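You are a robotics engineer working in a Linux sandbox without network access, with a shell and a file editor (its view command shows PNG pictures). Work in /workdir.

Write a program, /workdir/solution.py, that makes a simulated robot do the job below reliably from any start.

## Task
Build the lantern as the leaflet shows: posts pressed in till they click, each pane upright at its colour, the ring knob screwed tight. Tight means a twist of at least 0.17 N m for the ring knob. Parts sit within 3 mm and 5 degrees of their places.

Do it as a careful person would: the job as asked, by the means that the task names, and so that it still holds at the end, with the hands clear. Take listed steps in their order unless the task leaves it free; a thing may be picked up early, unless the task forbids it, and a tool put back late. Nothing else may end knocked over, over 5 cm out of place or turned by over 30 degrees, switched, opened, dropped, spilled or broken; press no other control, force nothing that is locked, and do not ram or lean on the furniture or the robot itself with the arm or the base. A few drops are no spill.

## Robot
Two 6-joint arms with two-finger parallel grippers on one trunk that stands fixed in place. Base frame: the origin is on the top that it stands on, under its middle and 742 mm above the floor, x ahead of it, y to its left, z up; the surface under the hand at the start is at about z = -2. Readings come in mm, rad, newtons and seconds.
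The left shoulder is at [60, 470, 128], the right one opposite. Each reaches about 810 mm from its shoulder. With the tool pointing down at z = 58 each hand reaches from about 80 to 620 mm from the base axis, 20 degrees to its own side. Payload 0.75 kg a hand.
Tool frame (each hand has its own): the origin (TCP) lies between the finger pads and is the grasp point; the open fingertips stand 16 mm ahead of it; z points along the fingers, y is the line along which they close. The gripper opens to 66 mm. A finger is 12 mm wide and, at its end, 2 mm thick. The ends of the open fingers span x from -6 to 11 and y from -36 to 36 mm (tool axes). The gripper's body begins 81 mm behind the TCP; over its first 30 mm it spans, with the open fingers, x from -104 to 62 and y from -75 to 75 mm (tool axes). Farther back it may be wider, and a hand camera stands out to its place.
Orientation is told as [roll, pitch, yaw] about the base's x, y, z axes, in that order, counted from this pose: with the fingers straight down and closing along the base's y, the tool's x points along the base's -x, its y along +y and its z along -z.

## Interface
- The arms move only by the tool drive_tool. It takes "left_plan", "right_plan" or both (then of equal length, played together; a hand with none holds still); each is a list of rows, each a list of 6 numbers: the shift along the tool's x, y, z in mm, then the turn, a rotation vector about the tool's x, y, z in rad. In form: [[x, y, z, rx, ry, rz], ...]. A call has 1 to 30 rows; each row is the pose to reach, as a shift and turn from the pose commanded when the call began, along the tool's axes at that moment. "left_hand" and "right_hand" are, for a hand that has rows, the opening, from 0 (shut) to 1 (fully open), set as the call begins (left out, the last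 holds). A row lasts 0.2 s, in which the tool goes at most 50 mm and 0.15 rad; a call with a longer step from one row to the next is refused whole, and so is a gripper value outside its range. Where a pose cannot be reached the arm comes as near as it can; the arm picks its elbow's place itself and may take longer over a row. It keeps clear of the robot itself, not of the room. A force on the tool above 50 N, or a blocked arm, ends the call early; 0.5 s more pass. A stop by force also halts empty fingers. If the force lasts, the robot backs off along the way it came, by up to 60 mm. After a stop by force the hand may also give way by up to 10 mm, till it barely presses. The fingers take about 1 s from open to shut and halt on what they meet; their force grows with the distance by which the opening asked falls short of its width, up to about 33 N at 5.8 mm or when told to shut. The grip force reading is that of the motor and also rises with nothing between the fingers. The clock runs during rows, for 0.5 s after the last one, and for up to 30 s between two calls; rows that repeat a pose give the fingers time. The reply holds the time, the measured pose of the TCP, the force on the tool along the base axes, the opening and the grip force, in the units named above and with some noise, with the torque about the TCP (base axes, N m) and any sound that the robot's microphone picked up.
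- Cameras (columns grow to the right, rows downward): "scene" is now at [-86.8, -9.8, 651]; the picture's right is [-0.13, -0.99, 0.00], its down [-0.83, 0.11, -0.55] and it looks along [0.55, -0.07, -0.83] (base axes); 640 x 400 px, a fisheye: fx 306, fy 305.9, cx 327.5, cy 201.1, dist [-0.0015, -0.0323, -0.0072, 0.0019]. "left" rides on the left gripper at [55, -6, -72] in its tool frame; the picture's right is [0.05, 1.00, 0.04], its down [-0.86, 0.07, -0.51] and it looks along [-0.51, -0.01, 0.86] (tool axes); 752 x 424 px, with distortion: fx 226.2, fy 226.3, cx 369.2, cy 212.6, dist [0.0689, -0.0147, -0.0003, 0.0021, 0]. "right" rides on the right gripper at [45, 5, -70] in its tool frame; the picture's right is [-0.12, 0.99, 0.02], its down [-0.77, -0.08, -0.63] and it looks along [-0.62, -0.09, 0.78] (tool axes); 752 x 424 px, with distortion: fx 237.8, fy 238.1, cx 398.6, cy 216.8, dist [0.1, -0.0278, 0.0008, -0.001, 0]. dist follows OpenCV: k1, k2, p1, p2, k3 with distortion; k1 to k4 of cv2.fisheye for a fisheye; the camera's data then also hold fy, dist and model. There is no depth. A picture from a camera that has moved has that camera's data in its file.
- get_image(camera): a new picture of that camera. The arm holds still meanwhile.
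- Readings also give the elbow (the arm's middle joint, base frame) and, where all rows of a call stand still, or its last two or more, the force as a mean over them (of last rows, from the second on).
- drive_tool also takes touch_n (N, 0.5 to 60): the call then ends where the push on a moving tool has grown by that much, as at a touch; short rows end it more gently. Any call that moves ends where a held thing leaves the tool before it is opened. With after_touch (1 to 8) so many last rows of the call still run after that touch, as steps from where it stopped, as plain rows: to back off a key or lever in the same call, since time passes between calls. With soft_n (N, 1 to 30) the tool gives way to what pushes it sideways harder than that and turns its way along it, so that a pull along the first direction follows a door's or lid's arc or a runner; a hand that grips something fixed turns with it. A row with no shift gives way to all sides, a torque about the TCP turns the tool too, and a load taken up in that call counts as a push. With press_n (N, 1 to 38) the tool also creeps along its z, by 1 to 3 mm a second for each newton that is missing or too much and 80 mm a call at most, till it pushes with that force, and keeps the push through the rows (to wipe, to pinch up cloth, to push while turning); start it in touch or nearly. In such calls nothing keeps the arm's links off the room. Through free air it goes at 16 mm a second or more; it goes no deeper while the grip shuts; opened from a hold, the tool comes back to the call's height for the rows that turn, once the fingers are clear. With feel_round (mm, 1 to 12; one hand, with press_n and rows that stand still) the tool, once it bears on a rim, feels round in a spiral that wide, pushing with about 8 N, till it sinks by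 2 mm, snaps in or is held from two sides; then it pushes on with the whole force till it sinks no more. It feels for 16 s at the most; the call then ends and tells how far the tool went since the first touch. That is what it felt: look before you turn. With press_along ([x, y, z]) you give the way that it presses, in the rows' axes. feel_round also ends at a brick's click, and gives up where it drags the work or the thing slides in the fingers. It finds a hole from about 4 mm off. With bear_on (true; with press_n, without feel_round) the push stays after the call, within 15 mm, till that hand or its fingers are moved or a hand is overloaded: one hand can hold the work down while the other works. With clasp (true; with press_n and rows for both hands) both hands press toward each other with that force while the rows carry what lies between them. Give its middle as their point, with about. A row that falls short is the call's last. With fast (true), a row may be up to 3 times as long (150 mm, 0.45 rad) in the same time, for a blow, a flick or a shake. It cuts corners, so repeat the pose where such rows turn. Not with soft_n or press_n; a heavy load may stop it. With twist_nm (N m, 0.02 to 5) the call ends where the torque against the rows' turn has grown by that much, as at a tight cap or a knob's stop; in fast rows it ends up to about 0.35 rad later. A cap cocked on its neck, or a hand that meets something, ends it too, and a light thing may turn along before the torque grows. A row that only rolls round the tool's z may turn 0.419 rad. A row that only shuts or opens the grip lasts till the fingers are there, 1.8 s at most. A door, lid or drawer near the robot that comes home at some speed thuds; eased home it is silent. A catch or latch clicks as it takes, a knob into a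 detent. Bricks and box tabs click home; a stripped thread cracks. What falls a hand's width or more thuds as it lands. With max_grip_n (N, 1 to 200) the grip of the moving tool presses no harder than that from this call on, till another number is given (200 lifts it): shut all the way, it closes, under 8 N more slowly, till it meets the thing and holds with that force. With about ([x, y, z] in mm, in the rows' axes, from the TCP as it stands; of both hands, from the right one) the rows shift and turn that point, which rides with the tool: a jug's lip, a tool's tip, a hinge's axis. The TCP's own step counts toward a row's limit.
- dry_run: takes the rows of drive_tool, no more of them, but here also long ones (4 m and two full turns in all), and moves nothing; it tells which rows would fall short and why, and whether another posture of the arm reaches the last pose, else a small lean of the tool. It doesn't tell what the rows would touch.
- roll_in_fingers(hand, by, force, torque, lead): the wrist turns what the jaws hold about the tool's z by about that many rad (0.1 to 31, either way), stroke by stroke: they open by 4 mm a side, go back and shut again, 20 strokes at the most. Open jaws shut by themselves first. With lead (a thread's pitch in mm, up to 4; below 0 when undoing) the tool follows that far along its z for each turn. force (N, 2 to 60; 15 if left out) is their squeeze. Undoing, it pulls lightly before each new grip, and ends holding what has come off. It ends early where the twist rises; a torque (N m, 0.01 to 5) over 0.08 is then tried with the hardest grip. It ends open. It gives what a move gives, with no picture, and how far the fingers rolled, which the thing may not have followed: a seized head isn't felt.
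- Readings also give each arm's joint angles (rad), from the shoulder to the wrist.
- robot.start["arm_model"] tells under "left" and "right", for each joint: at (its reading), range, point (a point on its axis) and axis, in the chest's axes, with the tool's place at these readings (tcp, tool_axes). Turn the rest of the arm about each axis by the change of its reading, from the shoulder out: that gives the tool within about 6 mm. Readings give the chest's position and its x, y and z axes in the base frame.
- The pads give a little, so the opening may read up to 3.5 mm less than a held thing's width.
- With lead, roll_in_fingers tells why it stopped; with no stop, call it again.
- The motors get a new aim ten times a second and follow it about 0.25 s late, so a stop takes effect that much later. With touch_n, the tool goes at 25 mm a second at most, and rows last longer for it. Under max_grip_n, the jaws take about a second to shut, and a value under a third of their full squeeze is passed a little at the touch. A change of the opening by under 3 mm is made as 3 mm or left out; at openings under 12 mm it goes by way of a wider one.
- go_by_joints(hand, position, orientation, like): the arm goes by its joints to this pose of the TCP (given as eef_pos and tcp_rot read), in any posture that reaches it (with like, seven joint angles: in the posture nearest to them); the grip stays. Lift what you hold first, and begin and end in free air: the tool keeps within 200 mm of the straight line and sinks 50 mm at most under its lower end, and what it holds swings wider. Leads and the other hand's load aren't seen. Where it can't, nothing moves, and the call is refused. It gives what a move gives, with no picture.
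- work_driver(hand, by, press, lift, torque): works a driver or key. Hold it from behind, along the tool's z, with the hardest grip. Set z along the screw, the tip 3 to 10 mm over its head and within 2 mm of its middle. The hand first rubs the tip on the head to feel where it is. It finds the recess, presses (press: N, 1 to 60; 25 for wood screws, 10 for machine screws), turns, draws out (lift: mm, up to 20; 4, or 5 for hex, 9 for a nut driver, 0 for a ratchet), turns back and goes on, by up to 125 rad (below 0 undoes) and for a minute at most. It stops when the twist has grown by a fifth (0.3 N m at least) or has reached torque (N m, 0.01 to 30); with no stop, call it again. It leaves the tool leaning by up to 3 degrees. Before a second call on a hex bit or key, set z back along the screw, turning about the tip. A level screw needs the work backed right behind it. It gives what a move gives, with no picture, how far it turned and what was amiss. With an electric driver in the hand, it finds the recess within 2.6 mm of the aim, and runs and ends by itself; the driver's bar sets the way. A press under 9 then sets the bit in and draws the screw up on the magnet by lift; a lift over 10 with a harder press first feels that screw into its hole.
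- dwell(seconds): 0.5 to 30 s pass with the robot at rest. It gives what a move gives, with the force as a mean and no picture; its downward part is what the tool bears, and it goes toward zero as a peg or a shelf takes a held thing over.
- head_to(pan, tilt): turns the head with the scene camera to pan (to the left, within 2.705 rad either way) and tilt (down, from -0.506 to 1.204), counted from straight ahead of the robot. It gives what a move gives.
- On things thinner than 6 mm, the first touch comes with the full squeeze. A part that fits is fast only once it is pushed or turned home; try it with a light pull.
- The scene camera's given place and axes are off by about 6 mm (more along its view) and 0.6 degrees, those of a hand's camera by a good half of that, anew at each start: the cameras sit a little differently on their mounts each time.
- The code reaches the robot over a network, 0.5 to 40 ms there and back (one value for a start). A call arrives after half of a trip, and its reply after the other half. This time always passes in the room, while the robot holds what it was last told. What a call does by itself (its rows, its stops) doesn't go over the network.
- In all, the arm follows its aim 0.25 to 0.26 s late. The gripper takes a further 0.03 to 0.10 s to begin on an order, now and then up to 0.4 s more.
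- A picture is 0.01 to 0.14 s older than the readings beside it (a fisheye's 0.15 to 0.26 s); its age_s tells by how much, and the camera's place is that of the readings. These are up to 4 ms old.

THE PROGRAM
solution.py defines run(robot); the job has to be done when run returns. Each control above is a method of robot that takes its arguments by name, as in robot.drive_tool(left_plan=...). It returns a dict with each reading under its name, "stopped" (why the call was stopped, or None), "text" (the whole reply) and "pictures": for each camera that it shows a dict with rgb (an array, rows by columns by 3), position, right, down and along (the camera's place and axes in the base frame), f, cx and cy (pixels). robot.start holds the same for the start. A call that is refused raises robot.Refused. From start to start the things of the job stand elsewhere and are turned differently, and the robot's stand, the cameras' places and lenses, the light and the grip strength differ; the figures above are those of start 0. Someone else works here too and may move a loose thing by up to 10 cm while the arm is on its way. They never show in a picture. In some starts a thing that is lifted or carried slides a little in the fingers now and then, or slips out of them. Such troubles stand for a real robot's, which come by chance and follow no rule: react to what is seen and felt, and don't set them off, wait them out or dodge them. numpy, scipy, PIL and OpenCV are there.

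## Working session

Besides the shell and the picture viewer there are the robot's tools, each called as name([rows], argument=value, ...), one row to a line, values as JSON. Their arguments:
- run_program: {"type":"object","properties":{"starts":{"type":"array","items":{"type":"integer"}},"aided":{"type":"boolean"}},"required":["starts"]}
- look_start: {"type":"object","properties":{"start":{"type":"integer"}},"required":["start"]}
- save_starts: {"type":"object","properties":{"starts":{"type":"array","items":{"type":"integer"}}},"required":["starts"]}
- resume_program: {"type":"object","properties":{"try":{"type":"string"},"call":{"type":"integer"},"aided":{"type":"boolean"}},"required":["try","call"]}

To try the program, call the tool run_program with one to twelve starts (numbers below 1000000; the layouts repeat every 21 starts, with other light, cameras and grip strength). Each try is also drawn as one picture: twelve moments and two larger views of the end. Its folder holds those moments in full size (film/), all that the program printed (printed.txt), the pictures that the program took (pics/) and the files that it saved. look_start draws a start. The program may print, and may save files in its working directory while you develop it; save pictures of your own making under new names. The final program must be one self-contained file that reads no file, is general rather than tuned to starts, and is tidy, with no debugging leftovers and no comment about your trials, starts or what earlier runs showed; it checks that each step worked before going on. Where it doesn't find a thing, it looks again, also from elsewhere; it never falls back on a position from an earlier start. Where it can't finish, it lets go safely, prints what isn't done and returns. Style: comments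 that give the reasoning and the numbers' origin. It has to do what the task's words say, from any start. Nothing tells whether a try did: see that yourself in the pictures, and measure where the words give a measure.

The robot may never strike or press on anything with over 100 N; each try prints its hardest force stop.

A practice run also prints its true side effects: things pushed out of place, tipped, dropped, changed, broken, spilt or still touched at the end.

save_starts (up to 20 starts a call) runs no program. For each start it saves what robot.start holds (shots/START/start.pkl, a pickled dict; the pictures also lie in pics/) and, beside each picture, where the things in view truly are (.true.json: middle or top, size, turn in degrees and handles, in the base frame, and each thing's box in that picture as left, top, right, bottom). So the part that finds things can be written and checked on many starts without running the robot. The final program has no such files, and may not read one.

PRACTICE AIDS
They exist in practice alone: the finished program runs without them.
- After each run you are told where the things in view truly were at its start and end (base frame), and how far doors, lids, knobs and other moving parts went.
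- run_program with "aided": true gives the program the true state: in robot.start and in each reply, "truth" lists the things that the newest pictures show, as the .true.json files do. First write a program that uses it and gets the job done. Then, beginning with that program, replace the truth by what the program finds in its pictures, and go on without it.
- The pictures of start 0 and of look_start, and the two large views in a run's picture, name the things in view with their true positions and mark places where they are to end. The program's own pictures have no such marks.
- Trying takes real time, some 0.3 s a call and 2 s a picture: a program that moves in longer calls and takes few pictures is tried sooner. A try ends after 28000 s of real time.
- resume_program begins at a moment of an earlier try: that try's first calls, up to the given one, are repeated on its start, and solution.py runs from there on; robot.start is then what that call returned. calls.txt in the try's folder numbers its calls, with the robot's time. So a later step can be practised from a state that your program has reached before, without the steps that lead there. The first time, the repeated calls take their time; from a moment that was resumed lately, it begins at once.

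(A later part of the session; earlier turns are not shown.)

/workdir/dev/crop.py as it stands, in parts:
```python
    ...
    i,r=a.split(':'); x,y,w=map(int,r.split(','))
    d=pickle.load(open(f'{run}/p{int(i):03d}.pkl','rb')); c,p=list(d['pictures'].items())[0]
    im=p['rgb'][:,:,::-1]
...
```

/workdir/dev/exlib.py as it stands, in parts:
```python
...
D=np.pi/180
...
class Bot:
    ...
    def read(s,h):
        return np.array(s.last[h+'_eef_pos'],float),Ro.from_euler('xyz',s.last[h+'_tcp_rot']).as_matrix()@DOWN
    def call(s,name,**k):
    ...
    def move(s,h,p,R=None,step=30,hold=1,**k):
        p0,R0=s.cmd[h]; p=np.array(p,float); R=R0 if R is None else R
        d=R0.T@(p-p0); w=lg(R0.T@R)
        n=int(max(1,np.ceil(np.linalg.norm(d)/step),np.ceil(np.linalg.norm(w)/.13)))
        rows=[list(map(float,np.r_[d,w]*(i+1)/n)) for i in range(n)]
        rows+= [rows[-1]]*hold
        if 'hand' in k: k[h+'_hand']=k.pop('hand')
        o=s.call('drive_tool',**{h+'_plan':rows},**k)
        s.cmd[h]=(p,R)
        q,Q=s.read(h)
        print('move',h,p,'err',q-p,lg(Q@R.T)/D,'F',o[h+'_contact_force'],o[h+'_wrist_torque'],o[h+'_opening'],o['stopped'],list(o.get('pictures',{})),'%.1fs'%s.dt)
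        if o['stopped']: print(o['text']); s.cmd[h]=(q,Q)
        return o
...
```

View /workdir/v/a.png

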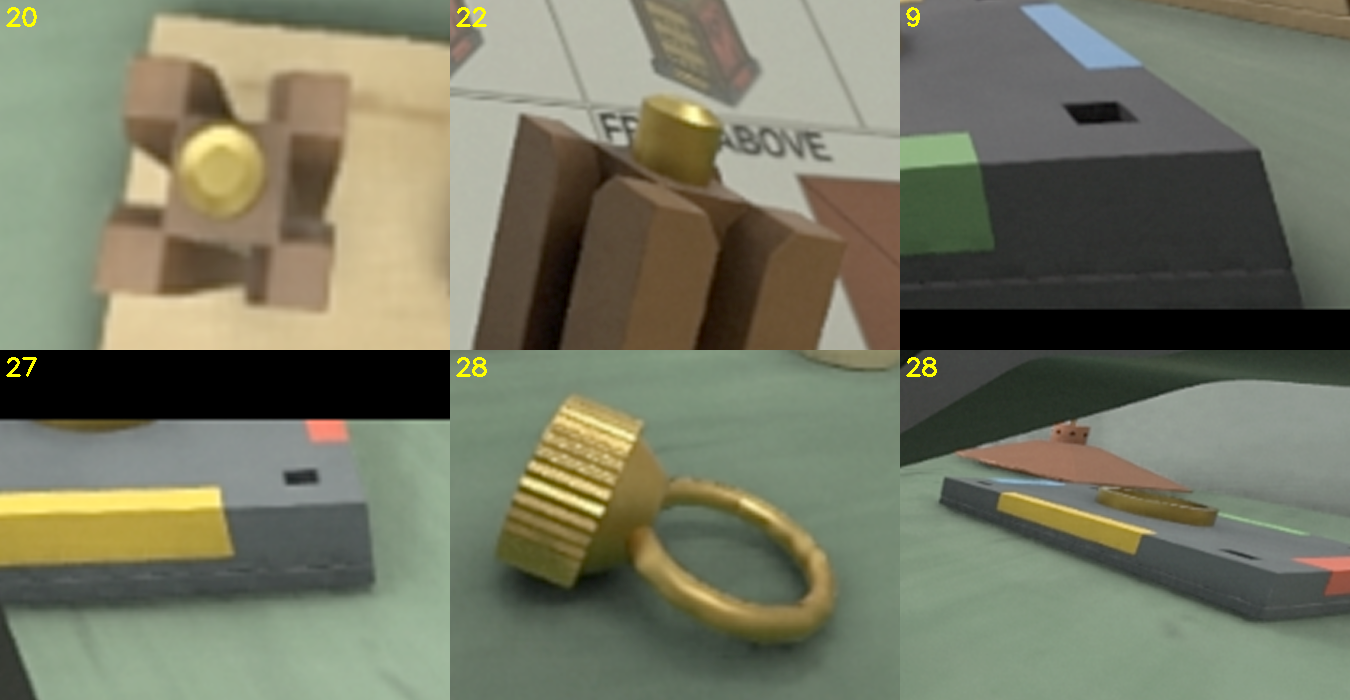

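```bash
mkdir -p /workdir/src; cd /workdir; cat > src/a_geom.py <<'EOF'
import itertools

import cv2
import numpy as np
from scipy.spatial import ConvexHull
from scipy.spatial.transform import Rotation

# ----------------------------------------------------------------------------
# Poses: 4 x 4 matrices, lengths in mm, angles in rad
# ----------------------------------------------------------------------------

DEG = np.pi / 180
UP = np.array([0.0, 0.0, 1.0])
norm = np.linalg.norm


def unit(v):
    v = np.asarray(v, float)
    return v / np.maximum(norm(v, axis=-1, keepdims=True), 1e-9)


def pose(rotation=None, place=(0, 0, 0)):
    T = np.eye(4)
    if rotation is not None:
        T[:3, :3] = rotation
    T[:3, 3] = place
    return T


def shift(x=0.0, y=0.0, z=0.0):
    return pose(place=(x, y, z))


def turn(x=0.0, y=0.0, z=0.0):
    """The pose that turns by the rotation vector (x, y, z)."""
    return pose(cv2.Rodrigues(np.array([x, y, z], float))[0])


def inv(T):
    return pose(T[:3, :3].T, -T[:3, :3].T @ T[:3, 3])


def apply(T, points):
    return np.asarray(points, float) @ T[:3, :3].T + T[:3, 3]


def from_six(v):
    """The pose for a shift and a rotation vector."""
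    T = turn(*v[3:6])
    T[:3, 3] = v[:3]
    return T


def to_six(T):
    return np.r_[T[:3, 3], Rotation.from_matrix(T[:3, :3]).as_rotvec()]


def gap(A, B):
    """Distance and angle between two poses."""
    v = to_six(inv(A) @ B)
    return norm(v[:3]), norm(v[3:])


def yaw_of(T):
    return np.arctan2(T[1, 0] - T[0, 1], T[0, 0] + T[1, 1])


def tilt_of(T):
    return np.arccos(np.clip(T[2, 2], -1, 1))


def standing(x, y, z, yaw=0.0):
    return shift(x, y, z) @ turn(z=yaw)


def wrap(angle, period=2 * np.pi):
    return (angle + period / 2) % period - period / 2

EOF
cat > dev/vis0.py <<'EOF'
import sys,pickle; sys.path.insert(0,'/workdir/src')
from a_geom import *
np.set_printoptions(suppress=True,precision=2,linewidth=200)
DOWN=np.diag([-1.,1,-1])
class View:
    def __init__(s,p):
        s.rgb=p['rgb'].astype(np.float32); s.p=p
        R=np.array([p['right'],p['down'],p['along']]).T; u,_,v=np.linalg.svd(R)
        s.T=pose(u@v,p['position']); s.f=np.array([p['f'],p['fy']]); s.c=np.array([p['cx'],p['cy']]); s.k=p['dist']; s.fish=p['model']=='fisheye'
    def project(s,P):
        z=np.maximum(P[...,2],1e-3); x=P[...,0]/z; y=P[...,1]/z; r2=x*x+y*y; k=s.k
        if s.fish:
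            r=np.sqrt(r2)+1e-9; t=np.arctan(r); t2=t*t; g=t*(1+t2*(k[0]+t2*(k[1]+t2*(k[2]+t2*k[3]))))/r; u,v=x*g,y*g
        else:
            q=np.minimum(r2,3.); g=1+q*(k[0]+q*(k[1]+q*k[4]))
            u=x*g+2*k[2]*x*y+k[3]*(r2+2*x*x); v=y*g+k[2]*(r2+2*y*y)+2*k[3]*x*y
        return np.stack([u,v],-1)*s.f+s.c
    def sample(s,uv):
        uv=uv.astype(np.float32); return cv2.remap(s.rgb,uv[...,0],uv[...,1],cv2.INTER_CUBIC,borderMode=cv2.BORDER_REPLICATE)
def load(run,i):
    d=pickle.load(open(f'/workdir/runs/{run}/p{i:03d}.pkl','rb')); c,p=list(d['pictures'].items())[0]
    v=View(p); v.cam=c; v.d=d; L=d['last']; v.tag=d['tag']
    if c!='scene':
        v.tool=pose(Rotation.from_euler('xyz',L[c+'_tcp_rot']).as_matrix()@DOWN,L[c+'_eef_pos']); v.q=np.array(L[c+'_joint angles'])[[0,1,3,4,5,6]]; v.open=L[c+'_opening']
    return v
class M:
    "edge samples + convex solids"
    def __init__(s): s.P=[];s.D=[];s.S=[];s.G=[];s.g=''
    def line(s,a,b,n):
        a=np.array(a,float);b=np.array(b,float);t=(np.arange(n)+1)/(n+1); s.P+=list(a+t[:,None]*(b-a)); s.D+=[unit(b-a)]*n; s.G+=[s.g]*n
    def poly(s,V,n):
        for i in range(len(V)): s.line(V[i-1],V[i],n[i%len(n)] if hasattr(n,'__len__') else n)
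    def circle(s,r,z,n,c=(0,0)):
        for a in np.arange(n)*2*np.pi/n: s.P.append([c[0]+r*np.cos(a),c[1]+r*np.sin(a),z]); s.D.append([-np.sin(a),np.cos(a),0]); s.G.append(s.g)
    def sil(s,r,z0,z1,n,eye,c=(0,0)):
        e=eye[:2]-c; a=np.arctan2(e[1],e[0]); b=np.arccos(min(1,r/norm(e)))
        for t in(a-b,a+b):
            p=c+r*np.array([np.cos(t),np.sin(t)]); s.line([*p,z0],[*p,z1],n)
    def solid(s,V): s.S.append(np.array(V,float))
    def vis(s,eye,eps=.15):
        P=np.array(s.P); ok=np.ones(len(P),bool)
        for V in s.S:
            E=ConvexHull(V).equations; a=P@E[:,:3].T+E[:,3]+eps; b=(eye-P)@E[:,:3].T; b=np.where(abs(b)<1e-9,1e-9,b); t=-a/b
            ok&=np.maximum(np.where(b<0,t,-9).max(1),0)>=np.minimum(np.where(b>0,t,9).min(1),1)
        return ok
def sq(hx,hy,z,c=(0,0)): return np.array([[c[0]+a*hx,c[1]+b*hy,z] for a,b in((1,1),(-1,1),(-1,-1),(1,-1))])
def circ(r,z,c=(0,0),n=24): a=np.arange(n)*2*np.pi/n; return np.c_[c[0]+r*np.cos(a),c[1]+r*np.sin(a),np.full(n,z)]
def geo(v,T,m):
    P=np.array(m.P);D=np.array(m.D);uv=v.project(apply(T,P)); t=unit(v.project(apply(T,P+.1*D))-uv); n=np.c_[-t[:,1],t[:,0]]
    H,W=v.rgb.shape[:2]; ok=m.vis(inv(T)[:3,3])&(uv[:,0]>3)&(uv[:,1]>3)&(uv[:,0]<W-4)&(uv[:,1]<H-4)&(apply(T,P)[:,2]>5)
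    if hasattr(v,'mask'):
        i=np.clip(uv.round().astype(int),0,[W-1,H-1]); ok&=~v.mask[i[:,1],i[:,0]]
    return uv,t,n,ok
def edges(v,uv,t,n,R):
    d=np.arange(-R-1,R+1.01,.5); pr=sum(v.sample(uv[:,None]+d[None,:,None]*n[:,None]+k*t[:,None]) for k in(-1,0,1))/3
    g=norm(pr[:,2:]-pr[:,:-2],axis=2); d=d[1:-1]
    pk=(g[:,1:-1]>=g[:,:-2])&(g[:,1:-1]>g[:,2:]); sc=pk*np.sqrt(g[:,1:-1])*np.exp(-.5*(d[1:-1]/R)**2); i=sc.argmax(1)+1; r=np.arange(len(g))
    a,b,c=g[r,i-1],g[r,i],g[r,i+1]; off=d[i]+.25*(a-c)/np.minimum(a-2*b+c,-1e-6)
    return off,b*pk.any(1)
def coarse(v,T,m,R=40):
    g=cv2.GaussianBlur(v.rgb,(0,0),1.2); gx=cv2.Sobel(g,-1,1,0)/8; gy=cv2.Sobel(g,-1,0,1)/8
    e=(gx*gx+gy*gy).sum(2)+30; A=cv2.GaussianBlur((gx*gx-gy*gy).sum(2)/e,(0,0),1.5);B=cv2.GaussianBlur(2*(gx*gy).sum(2)/e,(0,0),1.5)
    uv,t,n,ok=geo(v,T,m); P=apply(T,np.array(m.P))[ok];n=n[ok]; best=(-1e9,)
    W=np.array(list(itertools.product(np.arange(-8,8,.5),np.arange(-8,8,.5),np.arange(-6,6.1,1.5))))*DEG
    Rs=Rotation.from_rotvec(W).as_matrix(); uv=v.project(np.einsum('kij,nj->kni',Rs,P)).astype(np.float32)
    sc=(cv2.remap(A,uv[...,0],uv[...,1],1)*(n[:,0]**2-n[:,1]**2)+cv2.remap(B,uv[...,0],uv[...,1],1)*2*n[:,0]*n[:,1]).sum(1)
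    return pose(Rs[sc.argmax()])@T
def bundle(views,Ts,make,par,free,Rs=(8,5,3,2,2,1.5),fixed=False,prior=(30,.2),psig=3.):
    par=dict(par);Ts=list(Ts);K=len(free);N=len(views)
    for R in Rs:
        Hh=np.zeros((K+6*N,)*2);gg=np.zeros(K+6*N);st=[]
        for j,v in enumerate(views):
            T=Ts[j];eye=inv(T)[:3,3];m=make(par,eye,v);uv,t,n,ok=geo(v,T,m);uv,t,n=uv[ok],t[ok],n[ok];P=np.array(m.P)[ok]
            off,g=edges(v,uv,t,n,R); w=np.minimum(g/25,1)**2/(1+(off/(R*.35))**2)**2
            J=np.zeros((len(P),K+6*N))
            for k,nm in enumerate(free):
                e=.01; J[:,k]=((v.project(apply(T,np.array(make({**par,nm:par[nm]+e},eye,v).P)[ok]))-uv)*n).sum(1)/e
            for k in range(6):
                e=np.zeros(6);e[k]=1e-4; J[:,K+6*(0 if fixed else j)+k]=((v.project(apply(T@from_six(e),P))-uv)*n).sum(1)/1e-4
            Hh+=J.T@(J*w[:,None]);gg+=J.T@(w*off);st.append((len(P),int((abs(off[g>6])<.7).sum()),round(float(np.sqrt((w*off**2).sum()/w.sum())),2)))
        Hh+=np.diag(1/np.r_[[psig]*K,([prior[0]]*3+[prior[1]]*3)*N]**2); x=np.linalg.solve(Hh,gg)
        for k,nm in enumerate(free): par[nm]+=x[k]
        for j in range(N): Ts[j]=Ts[j]@from_six(x[K+6*(0 if fixed else j):][:6])
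    return Ts,par,st
def draw(v,T,m,k=2,crop=True,size=(500,400)):
    uv,t,n,ok=geo(v,T,m); uv=uv[ok]
    lo,hi=uv.min(0)-8,uv.max(0)+8; c=(lo+hi)/2; k=min(np.array(size)/(hi-lo))
    A=np.array([[-k,0,size[0]/2+k*c[0]],[0,-k,size[1]/2+k*c[1]]]); im=cv2.warpAffine((255*(v.rgb[...,::-1]/255)**.7).astype(np.uint8),A,size,flags=cv2.INTER_CUBIC)
    for p in uv: cv2.circle(im,tuple(np.round((A[:,:2]@p+A[:,2])*16).astype(int)),16,(255,0,255),-1,cv2.LINE_AA,4)
    return im
def grid(ims,cols=3,name='a'):
    ims=list(ims)
    while len(ims)%cols: ims.append(ims[0]*0)
    cv2.imwrite(f'/workdir/v/{name}.png',np.vstack([np.hstack(ims[r:r+cols]) for r in range(0,len(ims),cols)]))
def scaled(m,s):
    m.P=np.array(m.P)*s; m.S=[V*s for V in m.S]; return m
BASE=dict(s=144/156,h=78,t=24,sl=36,si=67,so=78.3,sd=14,c=60,k=5,ro=26,ri=22,rh=10,sz=.3)
def base(p,eye,v=None):
    m=M();h=p['h'];m.poly(sq(h,h,0),16);m.solid(np.r_[sq(h,h,0),sq(h,h,-p['t'])]);m.poly(sq(h,h,-p['t']),8)
    for i in range(4):
        R=turn(z=i*np.pi/2);L=p['sl'];z=p['sz']
        m.poly(apply(R,[[p['si'],L,z],[p['si'],-L,z],[p['so'],-L,z],[p['so'],L,z]]),[3,10])
        m.line(*apply(R,[[p['so'],-L,-p['sd']],[p['so'],L,-p['sd']]]),8)
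        for y in(-L,L): m.line(*apply(R,[[p['so'],y,0],[p['so'],y,-p['sd']]]),3)
        m.poly(apply(R,sq(p['k'],p['k'],0,(p['c'],p['c']))),3)
    m.circle(p['ro'],p['rh'],36);m.circle(p['ri'],p['rh'],36)
    return scaled(m,p['s'])
EOF
cat > dev/t1.py <<'EOF'
from vis0 import *
V=[load('004_start0',i) for i in range(1,10)]
B=standing(220,-166,-2+22.2,169*DEG)
Ts=[coarse(v,inv(v.T)@B,base(BASE,None)) for v in V]
Ts,p,st=bundle(V,Ts,base,BASE,[],Rs=(8,6))
Ts,p,st=bundle(V,Ts,base,BASE,['t','sl','si','so','sd','c','k','ro','ri','rh'],Rs=(6,4,3,2,2,1.5,1.5))
print({k:round(float(x),2) for k,x in p.items()},st)
for v,T in zip(V,Ts):
    C=B@inv(T); tool=C@inv(v.T)@v.tool
    print(v.q,'cam',C[:3,3]-v.T[:3,3],'tcp',tool[:3,3]-v.tool[:3,3],'rotW',to_six(C@inv(v.T))[3:]/DEG,'rotTool',to_six(inv(v.tool)@tool)[3:]/DEG)
grid([draw(v,T,base(p,None)) for v,T in zip(V,Ts)][3:])
EOF
cd dev; time python3 t1.py
```

```text
{'s': 0.92, 'h': 78.0, 't': 24.0, 'sl': 33.97, 'si': 65.55, 'so': 77.89, 'sd': 14.14, 'c': 59.27, 'k': 5.35, 'ro': 24.98, 'ri': 21.88, 'rh': 9.0, 'sz': 0.3} [(232, 105, 0.22), (210, 60, 0.29), (232, 101, 0.26), (216, 105, 0.21), (228, 97, 0.25), (223, 108, 0.23), (260, 195, 0.21), (251, 101, 0.22), (302, 168, 0.29)]
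[ 1.08 -0.02  1.9  -0.    1.26  0.04] cam [-2.08  4.4  -5.42] tcp [ 0.88  3.76 -4.55] rotW [ 0.13 -1.58 -1.61] rotTool [ 1.3  -0.91  1.61]
[1.09 0.1  1.94 0.   1.09 0.04] cam [2.74 0.96 0.68] tcp [1.56 1.11 0.32] rotW [ 0.63  1.68 -1.35] rotTool [-1.75  0.3   1.37]
[1.08 0.28 1.54 0.01 1.59 0.03] cam [14.36  3.62  0.89] tcp [10.05  2.57 -0.11] rotW [-0.42  3.49 -1.87] rotTool [-3.21  2.11  1.05]
[ 1.09  0.01  1.88 -0.01  1.26 -0.48] cam [-4.81  5.53 -4.28] tcp [-1.97  5.14 -4.28] rotW [-0.16 -1.21 -1.7 ] rotTool [1.2  0.17 1.7 ]
[ 1.09  0.    1.88 -0.    1.26 -1.  ] cam [13.48 14.72  2.5 ] tcp [7.3  9.96 1.76] rotW [-3.71  4.76  0.34] rotTool [-5.97  0.85 -0.34]
[ 1.09  0.    1.88 -0.    1.26  0.56] cam [ 2.21  1.84 -5.99] tcp [ 4.19  1.35 -4.91] rotW [ 0.47 -1.23 -1.44] rotTool [ 0.22 -1.3   1.44]
[ 1.09 -0.14  1.73 -0.    1.56  0.04] cam [ -1.6   10.1  -13.27] tcp [  2.55   8.67 -12.34] rotW [-0.2  -2.13 -2.4 ] rotTool [ 1.93 -0.9   2.42]
[ 0.6  -0.45  2.46  0.65  0.88 -1.34] cam [6.16 2.19 3.28] tcp [5.66 1.92 2.59] rotW [-0.26  5.01 -1.74] rotTool [-3.14  0.22  4.27]
[ 0.09 -0.07  2.79  1.46  1.13 -2.68] cam [-5.44  3.23 -2.64] tcp [-6.82  3.32 -2.95] rotW [-0.13  2.06  1.21] rotTool [-1.98  0.11  1.34]
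real	0m3.588s
user	0m3.921s
sys	0m0.635s
```

View /workdir/v/a.png

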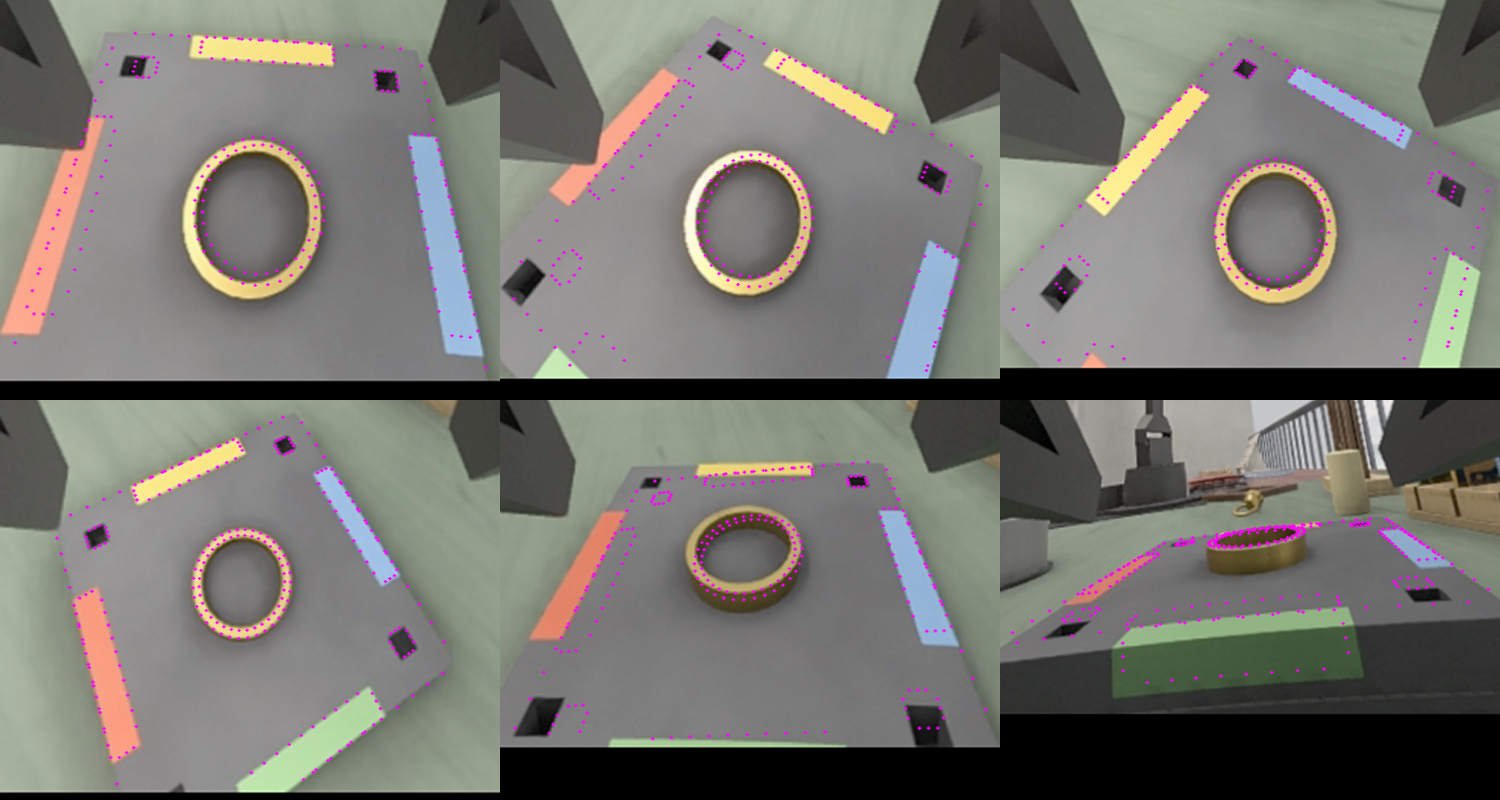

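```bash
cd /workdir/dev; cat >> vis0.py <<'EOF'
def omap(v,sig):
    g=cv2.GaussianBlur(v.rgb,(0,0),.8); gx=cv2.Sobel(g,-1,1,0)/8; gy=cv2.Sobel(g,-1,0,1)/8
    e=(gx*gx+gy*gy).sum(2)+60
    return cv2.GaussianBlur(np.dstack([(gx*gx-gy*gy).sum(2)/e,2*(gx*gy).sum(2)/e]),(0,0),sig)
def coarse(v,T,m,sig=(12,12,12,.05,.05,.05),N=6000):
    rng=np.random.default_rng(0)
    uv,t,n,ok=geo(v,T,m); P=np.array(m.P)[ok];n=n[ok]; o=np.c_[n[:,0]**2-n[:,1]**2,2*n[:,0]*n[:,1]]
    X=rng.normal(size=(N,6))*sig
    for k,(b,f) in enumerate([(4,.3),(3,.2),(2.5,.15),(2,.1),(1.5,.06),(1,.04),(1,0)]):
        Q=np.einsum('kij,nj->kni',Rotation.from_rotvec(X[:,3:]).as_matrix(),P)+X[:,None,:3]; uv=v.project(apply(T,Q)).astype(np.float32)
        sc=(cv2.remap(omap(v,b),uv[...,0],uv[...,1],1)*o).sum((1,2)); top=X[np.argsort(-sc)[:30]]
        X=np.r_[top,np.repeat(top,50,0)+rng.normal(size=(1500,6))*sig*f*np.array([1,1,1.5,2,2,2])]
    return T@from_six(top[0])
EOF
sed -i 's/Rs=(8,6)/Rs=(4,3)/;s/Rs=(6,4,3/Rs=(4,4,3/' t1.py; time python3 t1.py
```

```text
{'s': 0.92, 'h': 78.0, 't': 24.0, 'sl': 34.79, 'si': 65.79, 'so': 77.91, 'sd': 13.59, 'c': 59.77, 'k': 5.3, 'ro': 24.92, 'ri': 20.85, 'rh': 10.21, 'sz': 0.3} [(224, 202, 0.11), (194, 173, 0.15), (218, 196, 0.11), (215, 202, 0.12), (223, 207, 0.11), (217, 203, 0.11), (260, 249, 0.1), (246, 241, 0.13), (302, 264, 0.2)]
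[ 1.08 -0.02  1.9  -0.    1.26  0.04] cam [  0.37   9.54 -11.2 ] tcp [  3.87   8.08 -10.52] rotW [-0.4  -1.86 -1.92] rotTool [ 1.81 -0.59  1.91]
[1.09 0.1  1.94 0.   1.09 0.04] cam [  0.37   9.2  -10.78] tcp [  3.66   7.84 -10.15] rotW [-0.38 -1.74 -1.78] rotTool [ 1.72 -0.55  1.75]
[1.08 0.28 1.54 0.01 1.59 0.03] cam [ -1.75   7.72 -13.54] tcp [  2.31   6.01 -13.  ] rotW [-0.78 -2.47 -1.89] rotTool [ 1.93 -0.55  2.5 ]
[ 1.09  0.01  1.88 -0.01  1.26 -0.48] cam [ -3.62   9.59 -10.89] tcp [  0.09   8.92 -10.96] rotW [-0.36 -1.78 -1.88] rotTool [1.77 0.36 1.89]
[ 1.09  0.    1.88 -0.    1.26 -1.  ] cam [ -7.24   7.64 -10.14] tcp [ -3.65   7.68 -10.97] rotW [-0.41 -1.76 -1.9 ] rotTool [1.32 1.23 1.9 ]
[ 1.09  0.    1.88 -0.    1.26  0.56] cam [  3.83   8.04 -11.88] tcp [  6.65   5.96 -10.68] rotW [-0.54 -1.82 -1.88] rotTool [ 1.38 -1.29  1.88]
[ 1.09 -0.14  1.73 -0.    1.56  0.04] cam [ -0.03  10.97 -12.09] tcp [  3.63   9.35 -11.45] rotW [-0.43 -1.84 -2.22] rotTool [ 1.79 -0.56  2.23]
[ 0.6  -0.45  2.46  0.65  0.88 -1.34] cam [-3.61 11.42 -4.28] tcp [-1.28 10.62 -5.8 ] rotW [-1.13 -0.01 -1.71] rotTool [0.97 1.13 1.41]
[ 0.09 -0.07  2.79  1.46  1.13 -2.68] cam [-7.97 11.08  1.19] tcp [-7.64 11.31 -0.81] rotW [-1.27  2.18  0.03] rotTool [-0.97  1.25  1.96]
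real	0m5.479s
user	0m6.055s
sys	0m0.456s
```

```bash
cd /workdir; cat > dev/ex2.py <<'EOF'
import pickle,time
np.set_printoptions(suppress=True,precision=2,linewidth=200)
DOWN=pose(np.diag([-1.,1,-1]))
LO=np.array([-3.054,-1.815,.035,-3.054,-1.832,-3.054]);HI=np.array([3.054,1.221,3.106,3.054,2.199,3.054])
SG={'left':-1,'right':1}
def frames(h,q):
    g=SG[h];T=shift(60,-470*g,128);out=[]
    for A in(turn(z=g*q[0]),turn(y=q[1]),shift(59.55,0,300)@turn(y=q[2]),shift(z=300)@turn(z=g*q[3]),turn(y=q[4]),turn(z=g*q[5]),shift(z=199.75)):
        T=T@A;out.append(T)
    return out
def fk(h,q): return frames(h,q)[-1]
def ik(h,T,near):
    g=SG[h];w=apply(T,[0,0,-199.75])-[60,-470*g,128];a=np.arctan2(w[1],w[0]);r=np.hypot(w[0],w[1]);d=np.hypot(r,w[2]);L=np.hypot(59.55,300);b=np.arctan2(59.55,300)
    c=(d*d-L*L-300**2)/(600*L)
    if abs(c)>.985: return None
    e=np.arccos(c);q2=np.arctan2(r,w[2])-np.arctan2(300*np.sin(e),L+300*np.cos(e))-b;q3=e+b
    R=(inv(turn(z=a)@turn(y=q2+q3))@T)[:3,:3];S=[]
    for s in(1,-1):
        q=np.array([g*a,q2,q3,g*np.arctan2(s*R[1,2],s*R[0,2]),s*np.arccos(np.clip(R[2,2],-1,1)),g*np.arctan2(s*R[2,1],-s*R[2,0])])
        S.append(q)
    q=S[0] if near is None else min(S,key=lambda q:norm(q-near))
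    return q if (q>LO+.05).all() and (q<HI-.05).all() else None
def tool(p,yaw,pitch=0,roll=0): return shift(*p)@turn(z=yaw*DEG)@turn(y=-pitch*DEG)@DOWN@turn(z=roll*DEG)
class Bot:
    def __init__(s,robot):
        s.r=robot; s.last=robot.start; s.cmd={h:s.read(h) for h in SG}; s.qc={h:s.q(h) for h in SG}; s.log=[]; s.n=0; s.tag=''
        s.truth={t['name']:t for t in robot.start.get('truth',[])}
    def read(s,h): return pose(Rotation.from_euler('xyz',s.last[h+'_tcp_rot']).as_matrix(),s.last[h+'_eef_pos'])@DOWN
    def q(s,h): return np.array(s.last[h+'_joint angles'])[[0,1,3,4,5,6]]
    def call(s,name,**k):
        o=getattr(s.r,name)(**k)
        if 'left_eef_pos' in o: s.last=o
        return o
    def rec(s,h): s.log.append(dict(tag=s.tag,h=h,qc=s.qc[h].copy(),cmd=s.cmd[h],read=s.read(h),q=s.q(h),o={k:v for k,v in s.last.items() if k not in('pictures',)},n=s.n))
    def path(s,h,Q,**k):
        for i in range(0,len(Q),30):
            C=Q[i:i+30];rows=[[float(x) for x in to_six(inv(s.cmd[h])@fk(h,q))] for q in C]
            kk=dict(k)
            if 'hand' in kk: kk[h+'_hand']=kk.pop('hand')
            o=s.call('drive_tool',**{h+'_plan':rows},**kk); s.cmd[h]=fk(h,C[-1]); s.qc[h]=C[-1]
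        s.rec(h)
        if o['stopped'] or gap(s.read(h),s.cmd[h])[0]>25: print('!!',s.tag,s.cmd[h][:3,3],o['text'])
        return o
    def joints(s,h,q,**k):
        q0=s.qc[h];n=1
        while True:
            Q=[q0+(q-q0)*i/n for i in range(n+1)];G=np.array([gap(fk(h,a),fk(h,b)) for a,b in zip(Q,Q[1:])])
            if G[:,0].max()<35 and G[:,1].max()<.14: break
            n+=1
        return s.path(h,Q[1:],**k)
    def line(s,h,T,step=30,hold=0,**k):
        v=to_six(inv(s.cmd[h])@T);n=int(max(1,np.ceil(norm(v[:3])/step),np.ceil(norm(v[3:])/.13)));Q=[s.qc[h]]
        for i in range(n): Q.append(ik(h,s.cmd[h]@from_six(v*(i+1)/n),Q[-1]))
        return s.path(h,Q[1:]+[Q[-1]]*hold,**k)
    def go(s,h,T):
        q=ik(h,T,None)
        o=s.call('go_by_joints',hand=h,position=list(map(float,T[:3,3])),orientation=list(map(float,Rotation.from_matrix((T@DOWN)[:3,:3]).as_euler('xyz'))),like=list(map(float,np.insert(q,2,0))))
        s.cmd[h]=T;s.qc[h]=q;s.rec(h);return o
    def pic(s,c,tag=None):
        o=s.call('get_image',camera=c)
        d=dict(o); d['tag']=tag or s.tag; d['cmd']=dict(s.cmd); d['qc']=dict(s.qc); d['last']={k:v for k,v in s.last.items() if k!='pictures'}
        pickle.dump(d,open('p%03d.pkl'%s.n,'wb')); s.n+=1
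        s.truth.update({t['name']:t for t in o.get('truth',[])})
        return o
    def save(s): pickle.dump(s.log,open('log.pkl','wb'))
    def park(s,h):
        T=s.cmd[h].copy();T[2,3]=max(T[2,3],235)
        if ik(h,T,s.qc[h]) is not None: s.joints(h,ik(h,T,s.qc[h]))
        s.joints(h,ik(h,tool([300,-470*SG[h],300],0),None))
EOF
cat src/a_geom.py dev/ex2.py > solution.py; cat >> solution.py <<'EOF'
def run(robot):
  b=Bot(robot);rng=np.random.default_rng(1)
  try:
    for h in SG:
        b.park(h); b.tag='go'; b.go(h,tool([300,-470*SG[h],310],0))
    b.call('head_to',pan=0,tilt=1.15);b.pic('scene','scene')
    B=np.array(b.truth['lantern base']['centre'])
    for h in SG:
        b.tag='cal';Qs=[]
        while len(Qs)<26:
            p=np.array([rng.uniform(130,380),-SG[h]*rng.uniform(-100,400),rng.uniform(235,380)])
            T=tool(p,rng.uniform(-180,180),rng.uniform(0,60),rng.uniform(-180,180));q=ik(h,T,None)
            if q is None or q[4]<.35 or abs(q[3])>1.7: continue
            w=apply(T,[0,0,-150])
            if np.hypot(w[0]+40,w[1])<220 or w[0]>420: continue
            c=apply(inv(T@shift(50,0,-71)@turn(y=-36*DEG)),B)
            if c[2]>0 and .2<c[0]/c[2]<.55 and abs(c[1]/c[2])<.7 and norm(c)<420: Qs.append(q)
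        while Qs:
            i=int(np.argmin([norm(q-b.qc[h]) for q in Qs])); b.joints(h,Qs.pop(i)); b.pic(h)
        if h=='right':
            b.joints(h,ik(h,tool(B+[0,0,250],60),None))
            b.line(h,tool(B+[0,0,150],60,10)); q0=b.qc[h].copy(); b.tag='loop'
            for k in list(range(0,8))+list(range(8,-8,-1))+list(range(-8,9)):
                b.joints(h,q0+k*.003*np.array([1,1,-1,1.5,1.5,1.5]))
                if k%2==0: b.pic(h)
            b.tag='dither'
            for t in range(6):
                q1=q0+rng.normal(size=6)*.01; n=10
                b.path(h,[q1+(-1)**i*(1-i/n)*.02 for i in range(n+1)])
            b.tag='hold'
            for t in range(3): b.path(h,[q1]*10)
        b.park(h)
        b.tag='fingers'; b.line(h,tool([400,-470*SG[h],300],20*SG[h],-25))
        for o in(1,.7,.4,.2,0): b.path(h,[b.qc[h]]*4,hand=o); b.pic(h)
        b.path(h,[b.qc[h]]*4,hand=1)
        b.park(h)
    h='right'; b.tag='base'
    b.joints(h,ik(h,tool(B+[0,0,200],60),None))
    b.line(h,tool(B+[-20,-36,50],60),hand=0); b.tag='press'
    for i in range(25):
        o=b.line(h,shift(z=-2.5)@b.cmd[h])
        if i%2==0: b.pic(h)
        if abs(o[h+'_contact_force'][2])>36: break
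    for j in range(i):
        o=b.line(h,shift(z=2.5)@b.cmd[h])
    b.tag='drag'
    b.line(h,tool(B+[0,0,60],60));b.line(h,tool(B+[0,0,27],60),step=5)
    for i in range(12): b.line(h,shift(-3,-6,0)@b.cmd[h])
    b.line(h,shift(z=150)@b.cmd[h],hand=1);b.pic(h)
  finally: b.save()
EOF
```

```text
(no output)
```

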